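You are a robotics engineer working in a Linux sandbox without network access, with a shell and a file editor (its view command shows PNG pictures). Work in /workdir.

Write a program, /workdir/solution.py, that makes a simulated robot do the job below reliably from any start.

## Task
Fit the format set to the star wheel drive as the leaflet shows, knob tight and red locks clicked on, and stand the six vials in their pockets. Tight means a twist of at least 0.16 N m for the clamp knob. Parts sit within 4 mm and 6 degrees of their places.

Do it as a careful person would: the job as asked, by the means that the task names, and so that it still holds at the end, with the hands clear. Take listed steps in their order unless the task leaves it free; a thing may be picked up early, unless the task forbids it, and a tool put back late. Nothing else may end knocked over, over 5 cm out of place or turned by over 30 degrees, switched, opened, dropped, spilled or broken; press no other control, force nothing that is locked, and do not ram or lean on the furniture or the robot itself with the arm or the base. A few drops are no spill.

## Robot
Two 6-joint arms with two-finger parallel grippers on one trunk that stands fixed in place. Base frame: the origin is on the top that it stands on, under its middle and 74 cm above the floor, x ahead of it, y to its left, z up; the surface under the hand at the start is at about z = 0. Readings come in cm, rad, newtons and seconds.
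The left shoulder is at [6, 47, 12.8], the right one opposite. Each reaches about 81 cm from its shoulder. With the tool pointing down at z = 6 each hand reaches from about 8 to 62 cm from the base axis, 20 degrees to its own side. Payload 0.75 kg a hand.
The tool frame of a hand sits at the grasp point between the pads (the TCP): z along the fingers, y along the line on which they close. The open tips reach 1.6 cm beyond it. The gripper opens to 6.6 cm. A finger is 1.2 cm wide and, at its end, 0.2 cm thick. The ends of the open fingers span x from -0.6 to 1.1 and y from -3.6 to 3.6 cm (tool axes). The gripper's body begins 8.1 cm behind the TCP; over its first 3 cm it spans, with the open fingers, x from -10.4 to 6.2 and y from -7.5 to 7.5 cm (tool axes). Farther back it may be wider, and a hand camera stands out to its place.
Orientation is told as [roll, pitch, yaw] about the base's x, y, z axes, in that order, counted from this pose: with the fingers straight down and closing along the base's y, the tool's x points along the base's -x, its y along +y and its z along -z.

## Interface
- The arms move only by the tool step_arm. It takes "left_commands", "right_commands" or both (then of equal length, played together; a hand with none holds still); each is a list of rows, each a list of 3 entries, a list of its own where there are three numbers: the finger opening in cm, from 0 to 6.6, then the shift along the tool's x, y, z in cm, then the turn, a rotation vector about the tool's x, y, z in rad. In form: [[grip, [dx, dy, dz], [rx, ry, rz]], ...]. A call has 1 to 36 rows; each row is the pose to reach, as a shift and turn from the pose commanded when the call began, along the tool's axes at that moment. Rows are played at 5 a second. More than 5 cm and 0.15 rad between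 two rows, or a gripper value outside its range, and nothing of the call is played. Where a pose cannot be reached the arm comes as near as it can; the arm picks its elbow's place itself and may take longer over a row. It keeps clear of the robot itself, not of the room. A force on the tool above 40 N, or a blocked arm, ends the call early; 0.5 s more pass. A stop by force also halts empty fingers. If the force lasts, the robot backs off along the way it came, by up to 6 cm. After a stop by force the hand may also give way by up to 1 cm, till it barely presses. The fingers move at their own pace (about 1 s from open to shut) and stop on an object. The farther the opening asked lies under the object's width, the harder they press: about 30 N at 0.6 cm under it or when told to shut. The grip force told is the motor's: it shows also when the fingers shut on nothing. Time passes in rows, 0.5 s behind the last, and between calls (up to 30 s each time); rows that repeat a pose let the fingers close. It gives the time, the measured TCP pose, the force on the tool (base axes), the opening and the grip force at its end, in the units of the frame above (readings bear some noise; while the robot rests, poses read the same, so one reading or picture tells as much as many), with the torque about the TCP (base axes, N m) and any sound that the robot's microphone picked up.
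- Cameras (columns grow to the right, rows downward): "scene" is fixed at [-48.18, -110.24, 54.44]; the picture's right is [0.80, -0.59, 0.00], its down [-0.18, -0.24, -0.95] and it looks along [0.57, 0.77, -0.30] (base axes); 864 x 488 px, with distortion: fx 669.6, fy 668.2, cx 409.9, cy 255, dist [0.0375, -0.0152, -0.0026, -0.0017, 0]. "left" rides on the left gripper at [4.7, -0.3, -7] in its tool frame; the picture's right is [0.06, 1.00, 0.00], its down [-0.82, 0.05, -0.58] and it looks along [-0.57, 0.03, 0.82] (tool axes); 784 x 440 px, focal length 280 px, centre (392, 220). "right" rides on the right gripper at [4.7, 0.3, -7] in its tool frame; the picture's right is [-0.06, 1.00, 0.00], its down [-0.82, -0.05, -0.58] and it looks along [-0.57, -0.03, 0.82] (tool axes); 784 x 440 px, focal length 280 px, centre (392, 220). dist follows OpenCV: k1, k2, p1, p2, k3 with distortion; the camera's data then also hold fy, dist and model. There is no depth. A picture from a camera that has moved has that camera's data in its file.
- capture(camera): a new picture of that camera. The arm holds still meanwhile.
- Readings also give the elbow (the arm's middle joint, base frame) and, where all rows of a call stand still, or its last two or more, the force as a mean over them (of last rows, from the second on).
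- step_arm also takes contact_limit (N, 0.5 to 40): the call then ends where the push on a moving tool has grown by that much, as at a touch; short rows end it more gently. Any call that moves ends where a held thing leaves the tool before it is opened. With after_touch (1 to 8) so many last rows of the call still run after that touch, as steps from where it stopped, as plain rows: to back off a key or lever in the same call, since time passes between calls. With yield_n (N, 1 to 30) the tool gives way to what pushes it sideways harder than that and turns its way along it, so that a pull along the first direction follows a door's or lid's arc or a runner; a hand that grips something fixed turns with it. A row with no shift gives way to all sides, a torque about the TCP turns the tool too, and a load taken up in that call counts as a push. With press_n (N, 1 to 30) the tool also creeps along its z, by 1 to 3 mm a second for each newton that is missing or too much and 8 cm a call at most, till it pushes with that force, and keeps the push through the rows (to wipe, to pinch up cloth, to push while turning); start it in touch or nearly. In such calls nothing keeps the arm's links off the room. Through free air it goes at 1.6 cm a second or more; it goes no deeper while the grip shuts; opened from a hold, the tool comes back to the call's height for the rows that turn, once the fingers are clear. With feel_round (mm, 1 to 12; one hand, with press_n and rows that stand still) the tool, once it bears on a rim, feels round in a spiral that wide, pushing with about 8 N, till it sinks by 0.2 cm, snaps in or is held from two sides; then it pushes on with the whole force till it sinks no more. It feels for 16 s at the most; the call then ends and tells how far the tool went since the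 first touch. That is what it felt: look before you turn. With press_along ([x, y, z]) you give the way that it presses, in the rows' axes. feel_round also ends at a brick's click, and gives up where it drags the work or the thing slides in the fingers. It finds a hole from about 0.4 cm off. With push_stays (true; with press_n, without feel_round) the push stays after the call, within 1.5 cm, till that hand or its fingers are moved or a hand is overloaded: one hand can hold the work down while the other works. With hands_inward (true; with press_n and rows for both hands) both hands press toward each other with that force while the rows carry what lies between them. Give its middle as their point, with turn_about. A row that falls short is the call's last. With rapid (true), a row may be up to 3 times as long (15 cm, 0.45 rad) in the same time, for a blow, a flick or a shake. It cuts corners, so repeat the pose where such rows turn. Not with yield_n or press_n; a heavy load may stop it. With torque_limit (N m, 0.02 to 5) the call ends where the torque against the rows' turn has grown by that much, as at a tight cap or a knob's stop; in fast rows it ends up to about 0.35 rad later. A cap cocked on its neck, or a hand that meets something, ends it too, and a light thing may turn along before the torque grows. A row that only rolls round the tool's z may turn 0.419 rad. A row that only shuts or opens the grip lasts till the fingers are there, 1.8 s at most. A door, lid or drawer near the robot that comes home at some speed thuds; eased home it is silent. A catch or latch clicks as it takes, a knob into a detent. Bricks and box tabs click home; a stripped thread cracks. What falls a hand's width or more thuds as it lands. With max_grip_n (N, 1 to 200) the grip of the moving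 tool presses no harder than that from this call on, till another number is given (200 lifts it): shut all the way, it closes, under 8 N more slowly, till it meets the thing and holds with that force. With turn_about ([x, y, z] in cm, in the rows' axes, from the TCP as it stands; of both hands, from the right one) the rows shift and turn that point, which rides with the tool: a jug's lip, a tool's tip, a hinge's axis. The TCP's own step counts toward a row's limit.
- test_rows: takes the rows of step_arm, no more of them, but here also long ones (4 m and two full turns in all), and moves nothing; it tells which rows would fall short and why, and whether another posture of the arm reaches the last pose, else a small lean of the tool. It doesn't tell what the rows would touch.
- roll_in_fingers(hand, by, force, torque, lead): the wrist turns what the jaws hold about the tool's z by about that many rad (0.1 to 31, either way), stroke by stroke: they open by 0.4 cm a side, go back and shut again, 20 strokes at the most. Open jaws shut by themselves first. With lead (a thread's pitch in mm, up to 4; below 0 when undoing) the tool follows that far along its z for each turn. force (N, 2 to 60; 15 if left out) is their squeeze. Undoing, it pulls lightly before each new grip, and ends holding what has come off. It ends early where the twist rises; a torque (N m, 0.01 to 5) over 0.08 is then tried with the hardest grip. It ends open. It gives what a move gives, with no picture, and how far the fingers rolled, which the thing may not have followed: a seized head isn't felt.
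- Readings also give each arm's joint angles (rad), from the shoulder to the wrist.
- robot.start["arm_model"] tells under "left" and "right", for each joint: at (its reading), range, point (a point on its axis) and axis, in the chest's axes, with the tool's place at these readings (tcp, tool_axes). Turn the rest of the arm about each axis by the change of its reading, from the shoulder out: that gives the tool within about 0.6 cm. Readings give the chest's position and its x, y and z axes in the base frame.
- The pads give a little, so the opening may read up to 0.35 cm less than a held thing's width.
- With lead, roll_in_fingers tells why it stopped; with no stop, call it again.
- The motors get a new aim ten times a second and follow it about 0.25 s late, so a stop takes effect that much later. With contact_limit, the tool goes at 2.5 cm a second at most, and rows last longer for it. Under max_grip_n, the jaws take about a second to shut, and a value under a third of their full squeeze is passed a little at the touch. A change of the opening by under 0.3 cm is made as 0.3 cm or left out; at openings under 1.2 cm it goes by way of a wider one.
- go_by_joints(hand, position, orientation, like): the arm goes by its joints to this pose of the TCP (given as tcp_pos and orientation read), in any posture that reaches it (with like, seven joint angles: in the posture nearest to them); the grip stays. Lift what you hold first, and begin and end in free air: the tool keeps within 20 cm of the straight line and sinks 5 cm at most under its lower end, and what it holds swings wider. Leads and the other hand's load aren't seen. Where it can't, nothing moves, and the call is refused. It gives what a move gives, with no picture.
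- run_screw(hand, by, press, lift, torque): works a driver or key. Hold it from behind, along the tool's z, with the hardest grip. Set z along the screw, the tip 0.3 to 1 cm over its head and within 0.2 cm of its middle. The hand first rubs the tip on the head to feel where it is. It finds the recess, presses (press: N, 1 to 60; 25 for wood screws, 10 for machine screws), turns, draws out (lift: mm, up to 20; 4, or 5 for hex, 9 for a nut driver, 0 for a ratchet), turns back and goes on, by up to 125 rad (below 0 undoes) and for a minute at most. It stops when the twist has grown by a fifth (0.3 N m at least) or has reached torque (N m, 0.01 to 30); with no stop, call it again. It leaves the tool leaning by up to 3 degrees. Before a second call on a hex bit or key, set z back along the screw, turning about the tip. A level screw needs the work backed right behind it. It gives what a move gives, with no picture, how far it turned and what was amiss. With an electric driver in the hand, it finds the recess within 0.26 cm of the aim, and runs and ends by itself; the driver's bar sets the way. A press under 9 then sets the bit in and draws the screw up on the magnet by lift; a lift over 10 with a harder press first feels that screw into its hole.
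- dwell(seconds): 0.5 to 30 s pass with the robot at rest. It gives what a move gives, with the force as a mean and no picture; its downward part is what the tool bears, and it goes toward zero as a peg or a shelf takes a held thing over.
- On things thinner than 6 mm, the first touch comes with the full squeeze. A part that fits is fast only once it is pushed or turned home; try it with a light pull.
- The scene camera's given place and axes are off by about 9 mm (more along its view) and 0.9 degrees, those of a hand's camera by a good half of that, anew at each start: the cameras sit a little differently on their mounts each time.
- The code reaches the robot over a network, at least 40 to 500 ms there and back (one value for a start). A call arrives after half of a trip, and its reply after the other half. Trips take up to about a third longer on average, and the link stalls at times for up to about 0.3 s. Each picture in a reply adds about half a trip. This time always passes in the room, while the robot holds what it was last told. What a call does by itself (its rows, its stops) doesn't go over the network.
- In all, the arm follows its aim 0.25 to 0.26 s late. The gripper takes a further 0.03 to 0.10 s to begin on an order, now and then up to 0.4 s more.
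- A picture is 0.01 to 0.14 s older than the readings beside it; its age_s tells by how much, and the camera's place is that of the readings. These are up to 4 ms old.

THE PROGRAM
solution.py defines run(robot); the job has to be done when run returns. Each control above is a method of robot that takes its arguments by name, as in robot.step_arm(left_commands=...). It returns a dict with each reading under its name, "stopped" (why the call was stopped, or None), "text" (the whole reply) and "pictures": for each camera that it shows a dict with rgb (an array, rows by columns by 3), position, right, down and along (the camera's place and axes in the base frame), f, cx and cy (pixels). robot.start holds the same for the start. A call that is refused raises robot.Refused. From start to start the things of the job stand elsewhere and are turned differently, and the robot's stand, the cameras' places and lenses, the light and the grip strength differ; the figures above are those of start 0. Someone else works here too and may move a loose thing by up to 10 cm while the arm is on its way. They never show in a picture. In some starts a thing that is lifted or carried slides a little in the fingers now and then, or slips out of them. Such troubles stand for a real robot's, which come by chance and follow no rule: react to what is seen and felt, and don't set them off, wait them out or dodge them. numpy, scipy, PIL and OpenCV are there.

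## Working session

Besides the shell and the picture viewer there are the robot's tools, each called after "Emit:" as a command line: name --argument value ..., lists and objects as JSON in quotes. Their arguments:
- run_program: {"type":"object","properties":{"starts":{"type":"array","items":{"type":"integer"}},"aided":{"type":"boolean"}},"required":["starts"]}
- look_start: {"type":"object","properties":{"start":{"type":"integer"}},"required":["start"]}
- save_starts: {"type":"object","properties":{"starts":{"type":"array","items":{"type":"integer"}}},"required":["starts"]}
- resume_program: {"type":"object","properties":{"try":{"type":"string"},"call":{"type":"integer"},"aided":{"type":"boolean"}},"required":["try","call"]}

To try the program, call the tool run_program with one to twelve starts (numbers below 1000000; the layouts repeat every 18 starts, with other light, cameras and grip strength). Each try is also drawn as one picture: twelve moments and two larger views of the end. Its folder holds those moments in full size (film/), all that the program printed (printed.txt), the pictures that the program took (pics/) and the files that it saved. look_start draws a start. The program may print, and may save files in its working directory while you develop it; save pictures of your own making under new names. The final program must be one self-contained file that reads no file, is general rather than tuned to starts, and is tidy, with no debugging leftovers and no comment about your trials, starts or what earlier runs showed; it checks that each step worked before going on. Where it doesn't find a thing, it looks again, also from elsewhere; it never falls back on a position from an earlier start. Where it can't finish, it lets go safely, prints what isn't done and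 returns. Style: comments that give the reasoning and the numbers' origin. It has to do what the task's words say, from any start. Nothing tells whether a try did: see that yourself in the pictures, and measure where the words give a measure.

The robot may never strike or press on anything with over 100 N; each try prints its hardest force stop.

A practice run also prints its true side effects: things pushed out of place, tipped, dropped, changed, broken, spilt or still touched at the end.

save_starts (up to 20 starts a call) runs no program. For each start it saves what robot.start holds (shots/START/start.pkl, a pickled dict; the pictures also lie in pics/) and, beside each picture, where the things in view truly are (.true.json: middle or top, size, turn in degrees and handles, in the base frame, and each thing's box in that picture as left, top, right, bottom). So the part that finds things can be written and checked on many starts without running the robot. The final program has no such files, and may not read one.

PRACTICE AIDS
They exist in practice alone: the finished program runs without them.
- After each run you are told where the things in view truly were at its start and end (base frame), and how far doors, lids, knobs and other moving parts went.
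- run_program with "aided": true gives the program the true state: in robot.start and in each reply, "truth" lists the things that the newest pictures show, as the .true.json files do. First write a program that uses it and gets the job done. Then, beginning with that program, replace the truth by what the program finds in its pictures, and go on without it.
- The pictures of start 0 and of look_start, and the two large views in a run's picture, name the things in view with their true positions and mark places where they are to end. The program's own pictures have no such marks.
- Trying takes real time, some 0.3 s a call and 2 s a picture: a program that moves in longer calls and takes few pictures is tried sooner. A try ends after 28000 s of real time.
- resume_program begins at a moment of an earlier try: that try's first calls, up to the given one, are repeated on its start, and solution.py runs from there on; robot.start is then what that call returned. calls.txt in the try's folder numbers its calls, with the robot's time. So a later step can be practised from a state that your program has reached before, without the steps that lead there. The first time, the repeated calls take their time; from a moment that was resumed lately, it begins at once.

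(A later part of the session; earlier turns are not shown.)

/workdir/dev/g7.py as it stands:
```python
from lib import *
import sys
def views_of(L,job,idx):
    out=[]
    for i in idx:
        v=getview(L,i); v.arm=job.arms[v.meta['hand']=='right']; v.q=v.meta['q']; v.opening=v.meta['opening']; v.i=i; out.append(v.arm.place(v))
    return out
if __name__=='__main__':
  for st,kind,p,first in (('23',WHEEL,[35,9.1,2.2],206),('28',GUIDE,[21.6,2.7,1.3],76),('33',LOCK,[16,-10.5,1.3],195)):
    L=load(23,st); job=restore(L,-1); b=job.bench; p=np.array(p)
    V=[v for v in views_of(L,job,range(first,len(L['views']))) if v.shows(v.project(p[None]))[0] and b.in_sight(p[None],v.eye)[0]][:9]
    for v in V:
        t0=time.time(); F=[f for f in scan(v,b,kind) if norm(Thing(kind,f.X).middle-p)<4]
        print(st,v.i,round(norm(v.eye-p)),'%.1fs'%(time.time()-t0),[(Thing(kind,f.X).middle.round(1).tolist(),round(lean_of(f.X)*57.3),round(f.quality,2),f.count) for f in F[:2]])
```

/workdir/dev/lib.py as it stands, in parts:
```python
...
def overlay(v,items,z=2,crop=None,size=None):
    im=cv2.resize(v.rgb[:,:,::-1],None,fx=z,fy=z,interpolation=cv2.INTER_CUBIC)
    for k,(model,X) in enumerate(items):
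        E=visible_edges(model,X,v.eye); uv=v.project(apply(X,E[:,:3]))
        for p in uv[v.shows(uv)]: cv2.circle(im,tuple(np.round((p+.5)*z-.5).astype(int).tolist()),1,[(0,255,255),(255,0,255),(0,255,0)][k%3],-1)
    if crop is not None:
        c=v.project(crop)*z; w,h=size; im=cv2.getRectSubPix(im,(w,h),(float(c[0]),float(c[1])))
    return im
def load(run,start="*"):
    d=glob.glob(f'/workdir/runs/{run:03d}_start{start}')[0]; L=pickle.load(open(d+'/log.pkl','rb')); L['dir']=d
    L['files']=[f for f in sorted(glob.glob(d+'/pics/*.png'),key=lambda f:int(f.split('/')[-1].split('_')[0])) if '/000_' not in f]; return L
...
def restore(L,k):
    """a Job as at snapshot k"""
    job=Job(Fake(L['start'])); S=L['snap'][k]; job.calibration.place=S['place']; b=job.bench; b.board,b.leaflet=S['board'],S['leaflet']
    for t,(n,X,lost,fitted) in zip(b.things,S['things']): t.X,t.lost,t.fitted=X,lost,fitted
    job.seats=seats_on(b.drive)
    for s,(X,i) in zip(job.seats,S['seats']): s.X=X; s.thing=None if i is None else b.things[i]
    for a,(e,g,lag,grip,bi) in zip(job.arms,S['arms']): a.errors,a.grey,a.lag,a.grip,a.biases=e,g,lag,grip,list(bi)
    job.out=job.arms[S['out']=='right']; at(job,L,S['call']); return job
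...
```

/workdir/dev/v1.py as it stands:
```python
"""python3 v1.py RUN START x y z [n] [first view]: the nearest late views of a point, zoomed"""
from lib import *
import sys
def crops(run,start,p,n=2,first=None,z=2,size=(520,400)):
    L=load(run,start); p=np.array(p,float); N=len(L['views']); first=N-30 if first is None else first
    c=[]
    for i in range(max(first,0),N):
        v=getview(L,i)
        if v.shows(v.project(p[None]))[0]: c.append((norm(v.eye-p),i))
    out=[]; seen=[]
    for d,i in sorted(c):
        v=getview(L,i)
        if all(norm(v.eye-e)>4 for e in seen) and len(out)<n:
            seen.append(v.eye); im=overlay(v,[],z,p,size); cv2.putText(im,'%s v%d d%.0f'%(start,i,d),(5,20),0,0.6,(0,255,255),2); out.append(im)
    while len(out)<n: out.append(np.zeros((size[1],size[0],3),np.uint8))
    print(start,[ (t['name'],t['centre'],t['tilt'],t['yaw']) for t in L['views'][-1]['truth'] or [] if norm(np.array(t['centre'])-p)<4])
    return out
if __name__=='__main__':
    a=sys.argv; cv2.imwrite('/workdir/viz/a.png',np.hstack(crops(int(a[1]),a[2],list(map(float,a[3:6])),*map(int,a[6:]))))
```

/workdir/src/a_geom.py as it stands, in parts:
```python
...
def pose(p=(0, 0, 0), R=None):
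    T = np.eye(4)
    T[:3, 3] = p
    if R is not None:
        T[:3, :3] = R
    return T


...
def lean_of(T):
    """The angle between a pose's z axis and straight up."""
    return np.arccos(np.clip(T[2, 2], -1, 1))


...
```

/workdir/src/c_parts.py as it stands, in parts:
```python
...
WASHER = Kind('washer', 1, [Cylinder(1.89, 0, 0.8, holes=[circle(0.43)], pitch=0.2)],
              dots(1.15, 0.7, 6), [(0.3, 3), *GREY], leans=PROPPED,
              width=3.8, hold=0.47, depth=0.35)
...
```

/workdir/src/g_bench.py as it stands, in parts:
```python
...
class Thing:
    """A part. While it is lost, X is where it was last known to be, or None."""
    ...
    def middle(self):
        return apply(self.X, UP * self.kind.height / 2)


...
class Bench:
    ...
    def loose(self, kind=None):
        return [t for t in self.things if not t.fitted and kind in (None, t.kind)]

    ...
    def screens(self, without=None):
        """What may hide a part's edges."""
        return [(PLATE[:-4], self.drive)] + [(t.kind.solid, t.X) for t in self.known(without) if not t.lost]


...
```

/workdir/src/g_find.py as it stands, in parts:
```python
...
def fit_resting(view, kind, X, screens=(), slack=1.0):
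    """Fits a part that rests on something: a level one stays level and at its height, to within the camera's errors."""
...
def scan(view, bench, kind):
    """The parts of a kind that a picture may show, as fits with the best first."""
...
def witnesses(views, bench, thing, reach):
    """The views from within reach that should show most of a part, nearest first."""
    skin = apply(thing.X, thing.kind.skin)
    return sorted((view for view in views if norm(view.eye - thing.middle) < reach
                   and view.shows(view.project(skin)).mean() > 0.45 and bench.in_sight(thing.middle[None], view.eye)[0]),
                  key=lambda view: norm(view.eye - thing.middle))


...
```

Emit:
run_program --starts '[37,38,39,45,46,48,51,36,41,44,40,50]' --aided true

```text
start 37: the program ran to its end; ended at 1127 s after 563 calls; force stops 0; side effects: none; picture: runs/024_start37/film.png
truly, at the start (base frame, cm): bronze thrust ring middle [63.6, 28.9, 0.4], turned 94.0 degrees; thick steel washer middle [47.1, 44.5, 0.4], turned 158.0 degrees; star wheel middle [26.9, 17.6, 1.1], turned -158.0 degrees; star wheel middle [47.2, 18.5, 1.1], turned -110.0 degrees; curved guide middle [27.1, -19.7, 0.7], turned -90.0 degrees; curved guide middle [39.5, -34.4, 0.7], turned -86.0 degrees; test vial middle [65.2, -30.4, 3.9], turned -154.0 degrees; test vial middle [59.3, -38.3, 3.9], turned 85.0 degrees; test vial middle [37.3, -45.3, 3.9], turned -163.0 degrees; test vial middle [21.8, -38.2, 3.9], turned 14.0 degrees; test vial middle [50.6, -18.4, 3.9], turned 26.0 degrees; test vial middle [55.0, -30.4, 3.9], turned -153.0 degrees; clamp knob middle [38.8, 41.3, 1.6], turned -146.0 degrees; quick lock middle [51.2, 0.0, 1.1], turned -66.0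 degrees; quick lock middle [17.0, -5.6, 1.1], turned -142.0 degrees; quick lock middle [32.0, -26.8, 1.1], turned 33.0 degrees
truly, at the end (base frame, cm): thick steel washer middle [38.1, -4.0, 6.8], turned 174.0 degrees; star wheel middle [38.0, -4.0, 5.3], turned -88.0 degrees; star wheel middle [38.0, -4.0, 3.1], turned -89.0 degrees; curved guide middle [38.0, 3.5, 3.5], turned 90.0 degrees; curved guide middle [38.0, -11.6, 3.5], turned -89.0 degrees; test vial middle [33.5, -8.8, 5.1], turned -156.0 degrees; test vial middle [42.6, -8.5, 5.1], turned -173.0 degrees; test vial middle [33.4, 0.5, 5.1], turned -29.0 degrees; test vial middle [37.9, 2.5, 5.1], turned 154.0 degrees; test vial middle [42.5, 0.6, 5.1], turned 31.0 degrees; test vial middle [38.1, -10.3, 5.1], turned -91.0 degrees; clamp knob middle [38.0, -4.0, 8.9], turned -175.0 degrees; quick lock middle [43.8, -11.4, 5.3], turned -86.0 degrees; quick lock middle [43.8, 3.4, 5.3], turned -95.0 degrees; quick lock middle [32.2, -11.4, 5.3], turned 42.0 degrees; quick lock middle [32.2, 3.4, 5.3], turned -61.0 degrees
real 2132 s; cpu 271 calls 563 pics 122

start 38: the program did not end by itself; ended at 164 s after 66 calls; force stops 0; side effects: none; picture: runs/024_start38/film.png
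truly, at the start (base frame, cm): bronze thrust ring middle [43.2, 42.1, 0.4], turned -165.0 degrees; thick steel washer middle [27.2, 38.7, 0.4], turned -161.0 degrees; star wheel middle [19.5, 14.0, 1.1], turned -90.0 degrees; star wheel middle [47.2, 18.5, 1.1], turned -110.0 degrees; curved guide middle [35.3, -22.2, 0.7], turned -99.0 degrees; curved guide middle [38.0, -30.2, 0.7], turned -90.0 degrees; test vial middle [17.7, -25.7, 3.9], turned 82.0 degrees; test vial middle [52.1, -49.2, 3.9], turned -69.0 degrees; test vial middle [53.5, -40.8, 3.9], turned -94.0 degrees; test vial middle [38.3, -44.6, 3.9], turned -137.0 degrees; test vial middle [16.0, -32.8, 3.9], turned -154.0 degrees; test vial middle [54.0, -29.5, 3.9], turned -113.0 degrees; clamp knob middle [56.9, 37.9, 1.6], turned 157.0 degrees; quick lock middle [51.6, -0.7, 1.1], turned -47.0 degrees; quick lock middle [50.0, 6.7, 1.1], turned -44.0 degrees; quick lock middle [18.4, -16.8, 1.1], turned 162.0 degrees
truly, at the end (base frame, cm): bronze thrust ring middle [43.2, 42.1, 0.4], turned -165.0 degrees; thick steel washer middle [27.2, 38.7, 0.4], turned -161.0 degrees; star wheel middle [19.5, 14.0, 1.1], turned -90.0 degrees; star wheel middle [47.2, 18.5, 1.1], turned -110.0 degrees; curved guide middle [35.3, -22.2, 0.7], turned -99.0 degrees; curved guide middle [38.0, -30.2, 0.7], turned -90.0 degrees; test vial middle [17.7, -25.7, 3.9], turned 82.0 degrees; test vial middle [52.1, -49.2, 3.9], turned -69.0 degrees; test vial middle [53.5, -40.8, 3.9], turned -94.0 degrees; test vial middle [38.3, -44.6, 3.9], turned -137.0 degrees; test vial middle [16.0, -32.8, 3.9], turned -154.0 degrees; test vial middle [54.0, -29.5, 3.9], turned -113.0 degrees; clamp knob middle [56.9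, 37.9, 1.6], turned 157.0 degrees; quick lock middle [51.6, -0.7, 1.1], turned -47.0 degrees; quick lock middle [50.0, 6.7, 1.1], turned -44.0 degrees; quick lock middle [59.5, -30.5, 1.1], turned -149.0 degrees

start 39: the program ran to its end; ended at 1420 s after 581 calls; force stops 0; side effects: none; picture: runs/024_start39/film.png
truly, at the start (base frame, cm): bronze thrust ring middle [57.0, 42.6, 0.4], turned 96.0 degrees; thick steel washer middle [49.3, 44.4, 0.4], turned 45.0 degrees; star wheel middle [12.1, 23.6, 1.1], turned 6.0 degrees; star wheel middle [42.2, 23.5, 1.1], turned -110.0 degrees; curved guide middle [31.4, -16.0, 0.7], turned 89.0 degrees; curved guide middle [32.3, -24.4, 0.7], turned -93.0 degrees; test vial middle [33.8, -34.0, 3.9], turned 108.0 degrees; test vial middle [53.7, -46.1, 3.9], turned -92.0 degrees; test vial middle [5.9, -32.9, 3.9], turned 31.0 degrees; test vial middle [46.4, -28.9, 3.9], turned 110.0 degrees; test vial middle [12.4, -28.2, 3.9], turned -143.0 degrees; test vial middle [32.8, -44.8, 3.9], turned -64.0 degrees; clamp knob middle [32.5, 44.7, 1.6], turned 90.0 degrees; quick lock middle [46.0, -14.9, 1.1], turned 78.0 degrees; quick lock middle [46.8, 0.8, 1.1], turned -93.0 degrees; quick lock middle [17.4, -8.3, 1.1], turned 104.0 degrees
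truly, at the end (base frame, cm): thick steel washer middle [33.0, 1.1, 6.8], turned -47.0 degrees; star wheel middle [33.0, 1.0, 5.3], turned 90.0 degrees; star wheel middle [33.0, 1.1, 3.1], turned -90.0 degrees; curved guide middle [33.0, -6.6, 3.5], turned -90.0 degrees; curved guide middle [33.0, 8.7, 3.5], turned 90.0 degrees; test vial middle [37.6, -3.7, 5.1], turned 153.0 degrees; test vial middle [37.7, 5.6, 5.1], turned -78.0 degrees; test vial middle [28.5, -3.4, 5.1], turned 142.0 degrees; test vial middle [28.4, 5.8, 5.1], turned -173.0 degrees; test vial middle [33.1, 7.6, 5.1], turned -104.0 degrees; test vial middle [33.1, -5.4, 5.1], turned -49.0 degrees; clamp knob middle [33.0, 1.0, 8.9], turned 131.0 degrees; quick lock middle [38.8, -6.4, 5.3], turned 51.0 degrees; quick lock middle [38.8, 8.4, 5.3], turned -71.0 degrees; quick lock middle [27.2, 8.4, 5.3], turned 22.0 degrees; quick lock middle [27.2, -6.4, 5.3], turned 109.0 degrees
real 2381 s; cpu 302 calls 581 pics 125

start 45: the program ran to its end; ended at 1324 s after 572 calls; force stops 0; side effects: none; picture: runs/024_start45/film.png
truly, at the start (base frame, cm): bronze thrust ring middle [63.2, 27.8, 0.4], turned 78.0 degrees; thick steel washer middle [31.6, 42.8, 0.4], turned 91.0 degrees; star wheel middle [19.4, 16.5, 1.1], turned 176.0 degrees; star wheel middle [47.2, 18.5, 1.1], turned -110.0 degrees; curved guide middle [61.2, -42.4, 0.7], turned 155.0 degrees; curved guide middle [23.3, -42.6, 0.7], turned 122.0 degrees; test vial middle [27.6, -21.4, 3.9], turned -39.0 degrees; test vial middle [23.2, -8.7, 3.9], turned -124.0 degrees; test vial middle [47.2, -21.1, 3.9], turned 120.0 degrees; test vial middle [38.4, -31.0, 3.9], turned 177.0 degrees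; test vial middle [34.8, -24.2, 3.9], turned 108.0 degrees; test vial middle [40.7, -46.3, 3.9], turned 150.0 degrees; clamp knob middle [32.9, 35.6, 2.8], turned 11.0 degrees; quick lock middle [25.6, -2.8, 1.1], turned 59.0 degrees; quick lock middle [22.9, -15.1, 1.1], turned 133.0 degrees; quick lock middle [49.6, -3.0, 1.1], turned 113.0 degrees
truly, at the end (base frame, cm): thick steel washer middle [38.1, -4.0, 6.8], turned 121.0 degrees; star wheel middle [38.0, -3.9, 5.3], turned 90.0 degrees; star wheel middle [38.0, -4.0, 3.1], turned -90.0 degrees; curved guide middle [38.1, -11.6, 3.5], turned -90.0 degrees; curved guide middle [38.0, 3.7, 3.5], turned 90.0 degrees; test vial middle [33.4, 0.7, 5.1], turned 38.0 degrees; test vial middle [38.0, 2.4, 5.1], turned -107.0 degrees; test vial middle [42.7, 0.6, 5.1], turned 165.0 degrees; test vial middle [38.0, -10.4, 5.1], turned -167.0 degrees; test vial middle [42.5, -8.5, 5.1], turned 168.0 degrees; test vial middle [33.6, -8.4, 5.1], turned 149.0 degrees; clamp knob middle [38.0, -4.0, 8.9], turned -55.0 degrees; quick lock middle [32.2, 3.4, 5.3], turned 92.0 degrees; quick lock middle [32.2, -11.4, 5.3], turned 125.0 degrees; quick lock middle [43.8, 3.4, 5.3], turned 176.0 degrees; quick lock middle [43.8, -11.4, 5.3], turned -143.0 degrees
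real 2243 s; cpu 262 calls 572 pics 123

start 46: the program ran to its end; ended at 1083 s after 597 calls; force stops 0; side effects: none; picture: runs/024_start46/film.png
truly, at the start (base frame, cm): bronze thrust ring middle [21.0, 42.1, 0.4], turned -12.0 degrees; thick steel washer middle [30.5, 53.5, 0.4], turned -69.0 degrees; star wheel middle [26.6, 26.9, 1.1], turned -138.0 degrees; star wheel middle [47.2, 28.5, 1.1], turned -110.0 degrees; curved guide middle [38.6, -32.5, 0.7], turned 105.0 degrees; curved guide middle [36.0, -16.9, 0.7], turned -86.0 degrees; test vial middle [25.0, -41.2, 3.9], turned 3.0 degrees; test vial middle [24.1, -3.6, 3.9], turned -26.0 degrees; test vial middle [17.1, -7.6, 3.9], turned -27.0 degrees; test vial middle [50.6, -20.5, 3.9], turned -54.0 degrees; test vial middle [65.0, -27.0, 3.9], turned 7.0 degrees; test vial middle [18.6, -18.9, 3.9], turned 21.0 degrees; clamp knob middle [35.7, 8.6, 2.8], turned -149.0 degrees; quick lock middle [48.8, -4.5, 1.1], turned -45.0 degrees; quick lock middle [22.4, 1.8, 1.1], turned -92.0 degrees; quick lock middle [50.0, 13.2, 1.1], turned -50.0 degrees
truly, at the end (base frame, cm): thick steel washer middle [37.9, 6.0, 6.8], turned -83.0 degrees; star wheel middle [38.0, 6.0, 5.3], turned 179.0 degrees; star wheel middle [38.0, 6.0, 3.1], turned -91.0 degrees; curved guide middle [38.0, -1.7, 3.5], turned -90.0 degrees; curved guide middle [38.0, 13.6, 3.5], turned 90.0 degrees; test vial middle [33.4, 10.6, 5.1], turned 42.0 degrees; test vial middle [42.5, 10.5, 5.1], turned -41.0 degrees; test vial middle [38.0, 12.4, 5.1], turned -14.0 degrees; test vial middle [42.5, 1.4, 5.1], turned -11.0 degrees; test vial middle [33.4, 1.5, 5.1], turned 21.0 degrees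; test vial middle [37.9, -0.4, 5.1], turned 23.0 degrees; clamp knob middle [38.0, 6.0, 8.9], turned -174.0 degrees; quick lock middle [43.8, 13.4, 5.3], turned 60.0 degrees; quick lock middle [32.2, -1.4, 5.3], turned -144.0 degrees; quick lock middle [32.2, 13.4, 5.3], turned 88.0 degrees; quick lock middle [43.8, -1.4, 5.3], turned 2.0 degrees
real 2068 s; cpu 294 calls 597 pics 128

start 48: the program ran to its end; ended at 1266 s after 613 calls; force stops 0; side effects: none; picture: runs/024_start48/film.png
truly, at the start (base frame, cm): bronze thrust ring middle [35.5, 44.7, 0.4], turned -103.0 degrees; thick steel washer middle [17.4, 2.7, 0.4], turned -172.0 degrees; star wheel middle [22.2, 22.6, 1.1], turned 10.0 degrees; star wheel middle [47.2, 18.5, 1.1], turned -110.0 degrees; curved guide middle [39.4, -22.3, 0.7], turned -96.0 degrees; curved guide middle [38.8, -33.8, 0.7], turned -76.0 degrees; test vial middle [52.7, -44.5, 3.9], turned -56.0 degrees; test vial middle [38.0, -43.2, 3.9], turned -137.0 degrees; test vial middle [14.4, -8.0, 3.9], turned -18.0 degrees; test vial middle [64.3, -32.6, 3.9], turned -36.0 degrees; test vial middle [20.1, -39.8, 3.9], turned -61.0 degrees; test vial middle [51.2, -14.5, 3.9], turned -142.0 degrees; clamp knob middle [30.0, 35.8, 1.8], turned -123.0 degrees; quick lock middle [22.3, -28.0, 1.1], turned -57.0 degrees; quick lock middle [23.9, -16.0, 1.1], turned 164.0 degrees; quick lock middle [55.7, -31.4, 1.1], turned 168.0 degrees
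truly, at the end (base frame, cm): thick steel washer middle [38.0, -4.0, 6.8], turned -157.0 degrees; star wheel middle [38.0, -3.9, 5.3], turned 90.0 degrees; star wheel middle [38.0, -3.9, 3.1], turned 180.0 degrees; curved guide middle [38.0, 3.7, 3.5], turned 90.0 degrees; curved guide middle [38.0, -11.6, 3.5], turned -90.0 degrees; test vial middle [42.6, -8.6, 5.1], turned 41.0 degrees; test vial middle [38.0, -10.3, 5.1], turned -106.0 degrees; test vial middle [38.0, 2.4, 5.1], turned 30.0 degrees; test vial middle [33.6, -8.4, 5.1], turned -33.0 degrees; test vial middle [33.4, 0.6, 5.1], turned 50.0 degrees; test vial middle [42.6, 0.6, 5.1], turned -127.0 degrees; clamp knob middle [38.0, -4.0, 8.9], turned -69.0 degrees; quick lock middle [43.8, 3.4, 5.3], turned -8.0 degrees; quick lock middle [43.8, -11.4, 5.3], turned -113.0 degrees; quick lock middle [32.2, -11.4, 5.3], turned 155.0 degrees; quick lock middle [32.2, 3.4, 5.3], turned -157.0 degrees
real 2179 s; cpu 274 calls 613 pics 131

start 51: the program ran to its end; ended at 1197 s after 410 calls; force stops 0; side effects: none; picture: runs/024_start51/film.png
truly, at the start (base frame, cm): bronze thrust ring middle [43.2, 43.9, 1.4], turned -164.0 degrees; thick steel washer middle [32.4, -2.5, 1.6], turned -4.0 degrees; star wheel middle [24.5, 25.3, 1.1], turned 88.0 degrees; star wheel middle [41.5, 25.7, 1.1], turned -112.0 degrees; curved guide middle [27.8, -14.8, 0.7], turned -98.0 degrees; curved guide middle [36.3, -28.9, 0.7], turned -70.0 degrees; test vial middle [46.1, -17.7, 3.9], turned -73.0 degrees; test vial middle [20.6, -34.9, 3.9], turned -168.0 degrees; test vial middle [40.0, -39.2, 3.9], turned -11.0 degrees; test vial middle [17.0, -23.8, 3.9], turned 136.0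 degrees; test vial middle [56.4, -27.6, 3.9], turned -160.0 degrees; test vial middle [49.9, -37.6, 3.9], turned -26.0 degrees; clamp knob middle [19.8, 38.7, 1.6], turned 100.0 degrees; quick lock middle [12.6, -9.4, 1.1], turned 70.0 degrees; quick lock middle [14.0, 25.6, 1.1], turned -27.0 degrees; quick lock middle [14.3, -0.3, 1.1], turned -169.0 degrees
truly, at the end (base frame, cm): thick steel washer middle [32.5, -2.9, 1.6], turned -4.0 degrees; star wheel middle [33.0, 1.0, 5.3], turned 90.0 degrees; star wheel middle [33.0, 1.0, 3.1], turned -180.0 degrees; curved guide middle [27.8, -14.8, 0.7], turned -98.0 degrees; curved guide middle [36.3, -28.9, 0.7], turned -70.0 degrees; test vial middle [46.1, -17.7, 3.9], turned -73.0 degrees; test vial middle [20.6, -34.9, 3.9], turned -168.0 degrees; test vial middle [40.0, -39.2, 3.9], turned -11.0 degrees; test vial middle [17.0, -23.8, 3.9], turned 136.0 degrees; test vial middle [56.4, -27.6, 3.9], turned -160.0 degrees; test vial middle [49.9, -37.6, 3.9], turned -26.0 degrees; clamp knob middle [19.8, 38.7, 1.6], turned 100.0 degrees; quick lock middle [40.6, -19.6, 1.1], turned -84.0 degrees; hub board middle [31.9, 42.1, 0.9], turned -78.0 degrees
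real 2025 s; cpu 241 calls 410 pics 131

start 36: the program ran to its end; ended at 1168 s after 530 calls; force stops 0; side effects: none; picture: runs/024_start36/film.png
truly, at the start (base frame, cm): bronze thrust ring middle [45.5, 37.9, 1.6], turned 157.0 degrees; thick steel washer middle [40.2, 45.6, 0.4], turned -43.0 degrees; star wheel middle [19.3, 20.4, 1.1], turned -88.0 degrees; star wheel middle [37.2, 18.5, 1.1], turned -110.0 degrees; curved guide middle [28.5, -22.4, 0.7], turned -82.0 degrees; curved guide middle [27.1, -30.7, 0.7], turned -88.0 degrees; test vial middle [38.6, -40.2, 3.9], turned -78.0 degrees; test vial middle [19.0, -44.8, 3.9], turned 137.0 degrees; test vial middle [41.7, -25.8, 3.9], turned 155.0 degrees; test vial middle [56.4, -30.0, 3.9], turned -14.0 degrees; test vial middle [19.9, -38.6, 3.9], turned -81.0 degrees; test vial middle [40.0, -53.4, 3.9], turned 11.0 degrees; clamp knob middle [20.1, 39.6, 1.6], turned 163.0 degrees; quick lock middle [11.4, -2.1, 1.1], turned 18.0 degrees; quick lock middle [10.8, -19.1, 1.1], turned -117.0 degrees; quick lock middle [13.6, 3.6, 1.1], turned 64.0 degrees
truly, at the end (base frame, cm): thick steel washer middle [28.0, -4.0, 6.8], turned -54.0 degrees; star wheel middle [28.0, -4.0, 5.3], turned 179.0 degrees; star wheel middle [28.0, -4.0, 3.1], turned -91.0 degrees; curved guide middle [28.0, 3.7, 3.5], turned 90.0 degrees; curved guide middle [28.0, -11.5, 3.5], turned -90.0 degrees; test vial middle [32.5, 0.5, 5.1], turned -35.0 degrees; test vial middle [28.0, -10.4, 5.1], turned -11.0 degrees; test vial middle [32.5, -8.4, 5.1], turned 172.0 degrees; test vial middle [23.5, -8.4, 5.1], turned -43.0 degrees; test vial middle [28.0, 2.6, 5.1], turned -23.0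 degrees; test vial middle [23.5, 0.6, 5.1], turned 152.0 degrees; clamp knob middle [28.0, -4.0, 8.9], turned -112.0 degrees; quick lock middle [33.8, -11.4, 5.3], turned 22.0 degrees; quick lock middle [22.2, 3.4, 5.3], turned -92.0 degrees; quick lock middle [33.8, 3.4, 5.3], turned 47.0 degrees; quick lock middle [22.2, -11.4, 5.3], turned -98.0 degrees
real 2169 s; cpu 260 calls 530 pics 116

start 41: the program ran to its end; ended at 1154 s after 548 calls; force stops 0; side effects: none; picture: runs/024_start41/film.png
truly, at the start (base frame, cm): bronze thrust ring middle [25.5, -8.1, 1.6], turned 44.0 degrees; thick steel washer middle [54.8, 23.8, 0.4], turned -57.0 degrees; star wheel middle [18.0, 18.2, 1.1], turned 175.0 degrees; star wheel middle [37.2, 18.5, 1.1], turned -110.0 degrees; curved guide middle [31.9, -22.9, 0.7], turned -94.0 degrees; curved guide middle [18.8, -48.0, 0.7], turned 176.0 degrees; test vial middle [49.1, -37.8, 3.9], turned 24.0 degrees; test vial middle [33.1, -35.4, 3.9], turned -48.0 degrees; test vial middle [17.5, -24.6, 3.9], turned -75.0 degrees; test vial middle [49.4, -30.8, 3.9], turned -70.0 degrees; test vial middle [20.7, -34.3, 3.9], turned -141.0 degrees; test vial middle [43.4, -52.7, 3.9], turned -94.0 degrees; clamp knob middle [32.5, 34.4, 2.8], turned 95.0 degrees; quick lock middle [14.2, 33.3, 1.1], turned 174.0 degrees; quick lock middle [9.8, 2.9, 1.1], turned -115.0 degrees; quick lock middle [0.2, -14.7, 1.1], turned 178.0 degrees
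truly, at the end (base frame, cm): thick steel washer middle [28.1, -3.9, 6.8], turned -68.0 degrees; star wheel middle [28.0, -4.0, 5.3], turned 180.0 degrees; star wheel middle [28.0, -3.9, 3.1], turned -90.0 degrees; curved guide middle [28.0, 3.7, 3.5], turned 90.0 degrees; curved guide middle [28.0, -11.6, 3.5], turned -90.0 degrees; test vial middle [27.9, -10.3, 5.1], turned 50.0 degrees; test vial middle [23.3, 0.6, 5.1], turned 50.0 degrees; test vial middle [27.9, 2.6, 5.1], turned 2.0 degrees; test vial middle [23.4, -8.6, 5.1], turned -147.0 degrees; test vial middle [32.5, 0.7, 5.1], turned -140.0 degrees; test vial middle [32.6, -8.4, 5.1], turned 25.0 degrees; clamp knob middle [28.0, -4.0, 8.9], turned -177.0 degrees; quick lock middle [33.8, 3.4, 5.3], turned -123.0 degrees; quick lock middle [33.8, -11.4, 5.3], turned -110.0 degrees; quick lock middle [22.2, -11.4, 5.3], turned 175.0 degrees; quick lock middle [22.2, 3.4, 5.3], turned 136.0 degrees
real 2165 s; cpu 259 calls 548 pics 120

start 44: the program ran to its end; ended at 1257 s after 584 calls; force stops 0; side effects: none; picture: runs/024_start44/film.png
truly, at the start (base frame, cm): bronze thrust ring middle [46.2, 40.7, 1.6], turned 145.0 degrees; thick steel washer middle [39.3, 37.4, 1.6], turned -63.0 degrees; star wheel middle [12.5, 15.1, 1.1], turned -118.0 degrees; star wheel middle [42.2, 23.5, 1.1], turned -110.0 degrees; curved guide middle [33.0, -18.7, 0.7], turned -90.0 degrees; curved guide middle [36.9, -25.9, 0.7], turned -91.0 degrees; test vial middle [29.7, -33.4, 3.9], turned -36.0 degrees; test vial middle [36.0, -38.0, 3.9], turned -85.0 degrees; test vial middle [7.8, -18.3, 3.9], turned -68.0 degrees; test vial middle [33.0, -47.1, 3.9], turned -92.0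 degrees; test vial middle [59.1, -27.6, 3.9], turned -121.0 degrees; test vial middle [44.9, -40.6, 3.9], turned -159.0 degrees; clamp knob middle [19.2, 36.5, 1.6], turned 165.0 degrees; quick lock middle [16.0, -11.6, 1.1], turned 124.0 degrees; quick lock middle [45.8, -7.7, 1.1], turned -178.0 degrees; quick lock middle [13.6, -6.2, 1.1], turned 107.0 degrees
truly, at the end (base frame, cm): thick steel washer middle [33.1, 1.0, 6.8], turned -66.0 degrees; star wheel middle [33.0, 1.0, 5.3], turned -90.0 degrees; star wheel middle [33.0, 1.0, 3.1], turned -90.0 degrees; curved guide middle [33.0, -6.7, 3.5], turned -90.0 degrees; curved guide middle [33.0, 8.6, 3.5], turned 90.0 degrees; test vial middle [28.5, 5.6, 5.1], turned 12.0 degrees; test vial middle [37.5, -3.6, 5.1], turned -12.0 degrees; test vial middle [33.0, 7.4, 5.1], turned -23.0 degrees; test vial middle [33.0, -5.4, 5.1], turned -63.0 degrees; test vial middle [28.5, -3.4, 5.1], turned -119.0 degrees; test vial middle [37.6, 5.6, 5.1], turned -166.0 degrees; clamp knob middle [33.0, 1.0, 8.9], turned -175.0 degrees; quick lock middle [27.2, -6.4, 5.3], turned 113.0 degrees; quick lock middle [38.8, 8.4, 5.3], turned -135.0 degrees; quick lock middle [27.2, 8.4, 5.3], turned 115.0 degrees; quick lock middle [38.8, -6.4, 5.3], turned 34.0 degrees
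real 2247 s; cpu 292 calls 584 pics 127

start 40: the program ran to its end; ended at 1241 s after 593 calls; force stops 0; side effects: none; picture: runs/024_start40/film.png
truly, at the start (base frame, cm): bronze thrust ring middle [51.0, 38.7, 1.6], turned 169.0 degrees; thick steel washer middle [29.3, 32.0, 0.4], turned -9.0 degrees; star wheel middle [19.0, 18.9, 1.1], turned -10.0 degrees; star wheel middle [44.0, 19.3, 1.1], turned -118.0 degrees; curved guide middle [41.4, -38.9, 0.7], turned -174.0 degrees; curved guide middle [32.4, -20.8, 0.7], turned 89.0 degrees; test vial middle [59.2, -37.4, 3.9], turned -2.0 degrees; test vial middle [53.9, -42.2, 3.9], turned -7.0 degrees; test vial middle [49.7, -33.2, 3.9], turned -94.0 degrees; test vial middle [19.8, -16.3, 3.9], turned -118.0 degrees; test vial middle [36.1, -52.3, 3.9], turned 129.0 degrees; test vial middle [27.6, -32.7, 3.9], turned -98.0 degrees; clamp knob middle [30.2, 39.8, 1.6], turned -76.0 degrees; quick lock middle [51.4, -20.7, 1.1], turned -33.0 degrees; quick lock middle [51.8, -6.7, 1.1], turned -65.0 degrees; quick lock middle [12.3, -20.9, 1.1], turned -148.0 degrees
truly, at the end (base frame, cm): thick steel washer middle [38.0, -3.9, 6.8], turned -116.0 degrees; star wheel middle [38.0, -4.0, 5.3], turned -89.0 degrees; star wheel middle [38.0, -4.0, 3.1], turned -89.0 degrees; curved guide middle [38.1, 3.6, 3.5], turned 90.0 degrees; curved guide middle [38.1, -11.6, 3.5], turned -90.0 degrees; test vial middle [42.5, 0.6, 5.1], turned 10.0 degrees; test vial middle [38.0, -10.5, 5.1], turned 37.0 degrees; test vial middle [42.7, -8.6, 5.1], turned -141.0 degrees; test vial middle [38.0, 2.5, 5.1], turned -86.0 degrees; test vial middle [33.6, -8.5, 5.1], turned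 117.0 degrees; test vial middle [33.5, 0.4, 5.1], turned -22.0 degrees; clamp knob middle [38.0, -4.0, 8.9], turned -117.0 degrees; quick lock middle [32.2, 3.4, 5.3], turned 25.0 degrees; quick lock middle [43.8, 3.4, 5.3], turned -67.0 degrees; quick lock middle [43.8, -11.4, 5.3], turned 150.0 degrees; quick lock middle [32.2, -11.4, 5.3], turned -70.0 degrees
real 2234 s; cpu 277 calls 593 pics 128

start 50: the program ran to its end; ended at 1460 s after 604 calls; force stops 0; side effects: none; picture: runs/024_start50/film.png
truly, at the start (base frame, cm): bronze thrust ring middle [40.5, 47.8, 0.4], turned 21.0 degrees; thick steel washer middle [32.0, 47.5, 0.4], turned -53.0 degrees; star wheel middle [14.7, 15.6, 1.1], turned -102.0 degrees; star wheel middle [42.2, 23.5, 1.1], turned -110.0 degrees; curved guide middle [36.3, -17.6, 0.7], turned -91.0 degrees; curved guide middle [33.0, -25.2, 0.7], turned -90.0 degrees; test vial middle [37.1, -46.2, 3.9], turned 68.0 degrees; test vial middle [58.4, -39.1, 3.9], turned 23.0 degrees; test vial middle [47.6, -25.4, 3.9], turned -154.0 degrees; test vial middle [23.3, -32.0, 3.9], turned 134.0 degrees; test vial middle [43.9, -32.9, 3.9], turned 24.0 degrees; test vial middle [60.2, -31.4, 3.9], turned 28.0 degrees; clamp knob middle [21.0, 35.3, 1.6], turned 162.0 degrees; quick lock middle [45.9, 11.1, 1.1], turned -146.0 degrees; quick lock middle [1.9, -7.3, 1.1], turned -64.0 degrees; quick lock middle [16.2, -5.9, 1.1], turned -63.0 degrees
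truly, at the end (base frame, cm): thick steel washer middle [33.0, 1.1, 6.8], turned -53.0 degrees; star wheel middle [33.0, 1.0, 5.3], turned -91.0 degrees; star wheel middle [33.0, 1.0, 3.1], turned -91.0 degrees; curved guide middle [33.0, 8.6, 3.5], turned 90.0 degrees; curved guide middle [33.0, -6.6, 3.5], turned -90.0 degrees; test vial middle [33.0, -5.5, 5.1], turned 114.0 degrees; test vial middle [37.6, 5.5, 5.1], turned 33.0 degrees; test vial middle [37.5, -3.5, 5.1], turned -125.0 degrees; test vial middle [33.1, 7.3, 5.1], turned -178.0 degrees; test vial middle [28.6, 5.5, 5.1], turned 92.0 degrees; test vial middle [28.5, -3.3, 5.1], turned 55.0 degrees; clamp knob middle [33.0, 1.0, 8.9], turned 5.0 degrees; quick lock middle [38.8, 8.4, 5.3], turned 13.0 degrees; quick lock middle [38.8, -6.4, 5.3], turned -22.0 degrees; quick lock middle [27.2, -6.4, 5.3], turned -170.0 degrees; quick lock middle [27.2, 8.4, 5.3], turned -53.0 degrees
real 2378 s; cpu 308 calls 604 pics 131
```

```bash
cd /workdir; ls -la runs/024_start38/ | head -20; cat runs/024_start38/printed.txt runs/024_start38/out.txt; tail -5 runs/024_start38/calls.txt | cut -c1-200; free -m; python3 dev/sm.py 24 51 | cut -c1-200
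```

```text
total 1256
drwxr-xr-x  4 agent agent    4096 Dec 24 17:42 .
drwxr-xr-x 75 agent agent    4096 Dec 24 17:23 ..
-rw-r--r--  1 agent agent    1242 Jan  1  1970 calls.txt
drwxr-xr-x  2 agent agent    4096 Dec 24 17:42 film
-rw-r--r--  1 agent agent 1155999 Jan  1  1970 film.png
-rw-r--r--  1 agent agent       0 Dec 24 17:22 out.txt
drwxr-xr-x  2 agent agent    4096 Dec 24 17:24 pics
-rw-r--r--  1 agent agent       0 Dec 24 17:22 printed.txt
-rw-r--r--  1 agent agent  103587 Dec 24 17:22 solution.py
62 156.5 s capture
63 159.7 s step_arm
64 159.8 s capture
65 163.4 s step_arm
66 163.6 s capture
               total        used        free      shared  buff/cache   available
Mem:            3984         369        3522          13         321        3615
Swap:              0           0           0
#### 024_start51
survey t162 cpu179 [33.4 0.8 -0.4] missing []
 |bron64 Tbrl d Hp32[-0.0 -0.3 -0.9 1.3 -7.5 -0.2] dR Hp34[-1.0 0.0 -0.1 0.5 -11.4 0.2] dRR
 bronze ring: it doesn't go in
 Tbrl d Hp41[-1.2 -0.2 0.1 1.2 -9.3 0.3] |star146 Tstl dRR dRR dR |star199 Tstl d |wash221 Twal
 washer: it is not where it was
 search washer 10 pics [('[22.6 43.1 1.8]', 'lean 47', 'was', '[24.9 34.4 1.0]')]
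 Twal
 washer: it is not where it was
 search washer 5 pics [('[22.2 43.2 2.3]', 'lean 67', 'was', '[22.7 42.9 1.5]')]
 Twal
 washer: it is not where it was
 search washer 24 pics [('[22.6 43.2 1.8]', 'lean 48', 'was', '[22.3 42.9 2.2]')]
 Twal
 washer: it is not where it was
 search washer 5 pics [('[22.7 43.0 2.4]', 'lean 55', 'was', '[22.7 42.9 1.5]')]
 Twal
 washer: it is not where it was
 search washer 5 pics [('[22.9 43.3 2.5]', 'lean 48', 'was', '[22.8 42.7 2.2]')]
 Twal
 washer: it is not where it was
 search washer 3 pics [('[23.5 42.9 2.4]', 'lean 59', 'was', '[23.0 43.0 2.2]')]
 Twal
 washer: it is not where it was
 search washer 5 pics [('[23.5 42.8 2.4]', 'lean 59', 'was', '[23.6 42.5 2.2]')]
 Twal
 washer: it is not where it was
 search washer 5 pics [('[23.5 42.9 2.4]', 'lean 60', 'was', '[23.6 42.5 2.2]')]
 Twal
 washer: it is not where it was
 search washer 3 pics [('[23.1 43.0 2.5]', 'lean 65', 'was', '[23.6 42.5 2.2]')]
 Twal
 washer: it is not where it was
 giving up: the washer could not be fitted
 not done: washer, knob, guide, guide, lock, lock, lock, lock, vial, vial, vial, vial, vial, vial
 end t1197 cpu241 heard []
```

```bash
cd /workdir/dev && (dmesg 2>/dev/null | tail -5; cat /sys/fs/cgroup/memory.events /sys/fs/cgroup/memory.max /sys/fs/cgroup/memory.peak 2>/dev/null); python3 - <<'EOF'
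from v1 import *
from g7 import views_of
L=load(24,'51'); job=restore(L,0); b=job.bench
V=views_of(L,job,range(27)); p=np.array([32.9,-2.7,1.6]); w=b.loose(WASHER)[0]; print(w.X[:3,3],lean_of(w.X)*57.3)
ims=[]
for v in V:
    F=scan(v,b,WASHER); f0=fit_resting(v,WASHER,pose(p-[0,0,.4]),b.screens())
    print(v.i,round(norm(v.eye-p)),'true %.2f/%d'%(f0.quality,f0.count),[(Thing(WASHER,f.X).middle.round().astype(int).tolist(),round(lean_of(f.X)*57.3),round(f.quality,2),f.count) for f in F[:3]])
ims=[overlay(V[i],[],2,p,(390,300)) for i in (0,2,3,5,9,10,12,14)]
W=witnesses(V,b,w,52); ims+=[overlay(v,[(WASHER.model,w.X)],2,w.middle,(390,300)) for v in (W*4)[:4]]
cv2.imwrite('/workdir/viz/a.png',np.vstack([np.hstack(ims[i:i+4]) for i in (0,4,8)]))
EOF
```

```text
[24.918 34.394  0.991] 25.506213513401146
0 35 true 0.76/107 [([33, -3, 2], 0, 0.76, 107), ([43, -27, 1], 44, 0.72, 110)]
1 32 true 0.76/87 [([33, -3, 2], 0, 0.71, 107), ([43, -27, 1], 37, 0.71, 108), ([35, -16, 1], 43, 0.64, 108)]
2 26 true 0.66/74 [([30, -31, 1], 27, 0.76, 108), ([32, -31, 1], 27, 0.72, 108), ([43, -27, 1], 36, 0.68, 108)]
3 25 true 0.74/106 [([33, -3, 2], 0, 0.74, 105), ([34, -32, 1], 34, 0.65, 70), ([31, -32, 1], 35, 0.59, 86)]
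4 23 true 0.59/108 [([33, -3, 2], 0, 0.59, 107), ([30, -18, 1], 33, 0.62, 81), ([32, -13, 1], 37, 0.61, 86)]
5 24 true 0.74/81 [([32, -32, 1], 30, 0.72, 108), ([43, -27, 1], 38, 0.65, 108), ([36, -32, 1], 29, 0.65, 108)]
6 30 true 0.56/81 [([43, -27, 1], 46, 0.59, 109)]
7 26 true 0.57/107 [([43, -26, 1], 32, 0.68, 108), ([33, -3, 2], 0, 0.58, 107), ([42, -28, 1], 31, 0.63, 108)]
8 36 true 0.66/107 [([33, -3, 2], 0, 0.66, 107)]
9 29 true 0.67/106 [([33, -3, 2], 0, 0.68, 105)]
10 23 true 0.75/105 [([25, 35, 1], 26, 0.9, 108), ([33, -3, 2], 0, 0.75, 106)]
11 24 true 0.69/106 [([33, -3, 2], 0, 0.68, 105), ([43, -26, 1], 39, 0.58, 109)]
12 21 true 0.56/107 [([33, -3, 2], 0, 0.57, 105), ([42, 8, 1], 40, 0.54, 108)]
13 22 true 0.72/41 [([33, -3, 2], 0, 0.7, 41)]
14 27 true 0.72/105 [([33, -3, 2], 0, 0.69, 106)]
15 26 true 0.63/107 [([41, -29, 1], 28, 0.65, 96), ([37, -31, 1], 29, 0.63, 108), ([34, -32, 1], 31, 0.63, 109)]
16 46 true 0.00/0 []
17 33 true 0.00/0 []
18 39 true 0.00/0 []
19 37 true 0.00/0 [([52, -40, 0], 0, 0.45, 107)]
20 42 true 0.00/0 []
21 56 true 0.79/67 [([37, -13, 1], 31, 0.69, 68), ([32, -15, 1], 31, 0.69, 72), ([34, -14, 1], 32, 0.57, 108)]
22 42 true 0.00/0 []
23 35 true 0.00/0 [([23, 43, 1], 45, 0.73, 100)]
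24 43 true 0.00/0 []
25 46 true 0.00/0 []
26 61 true 0.00/0 []
```

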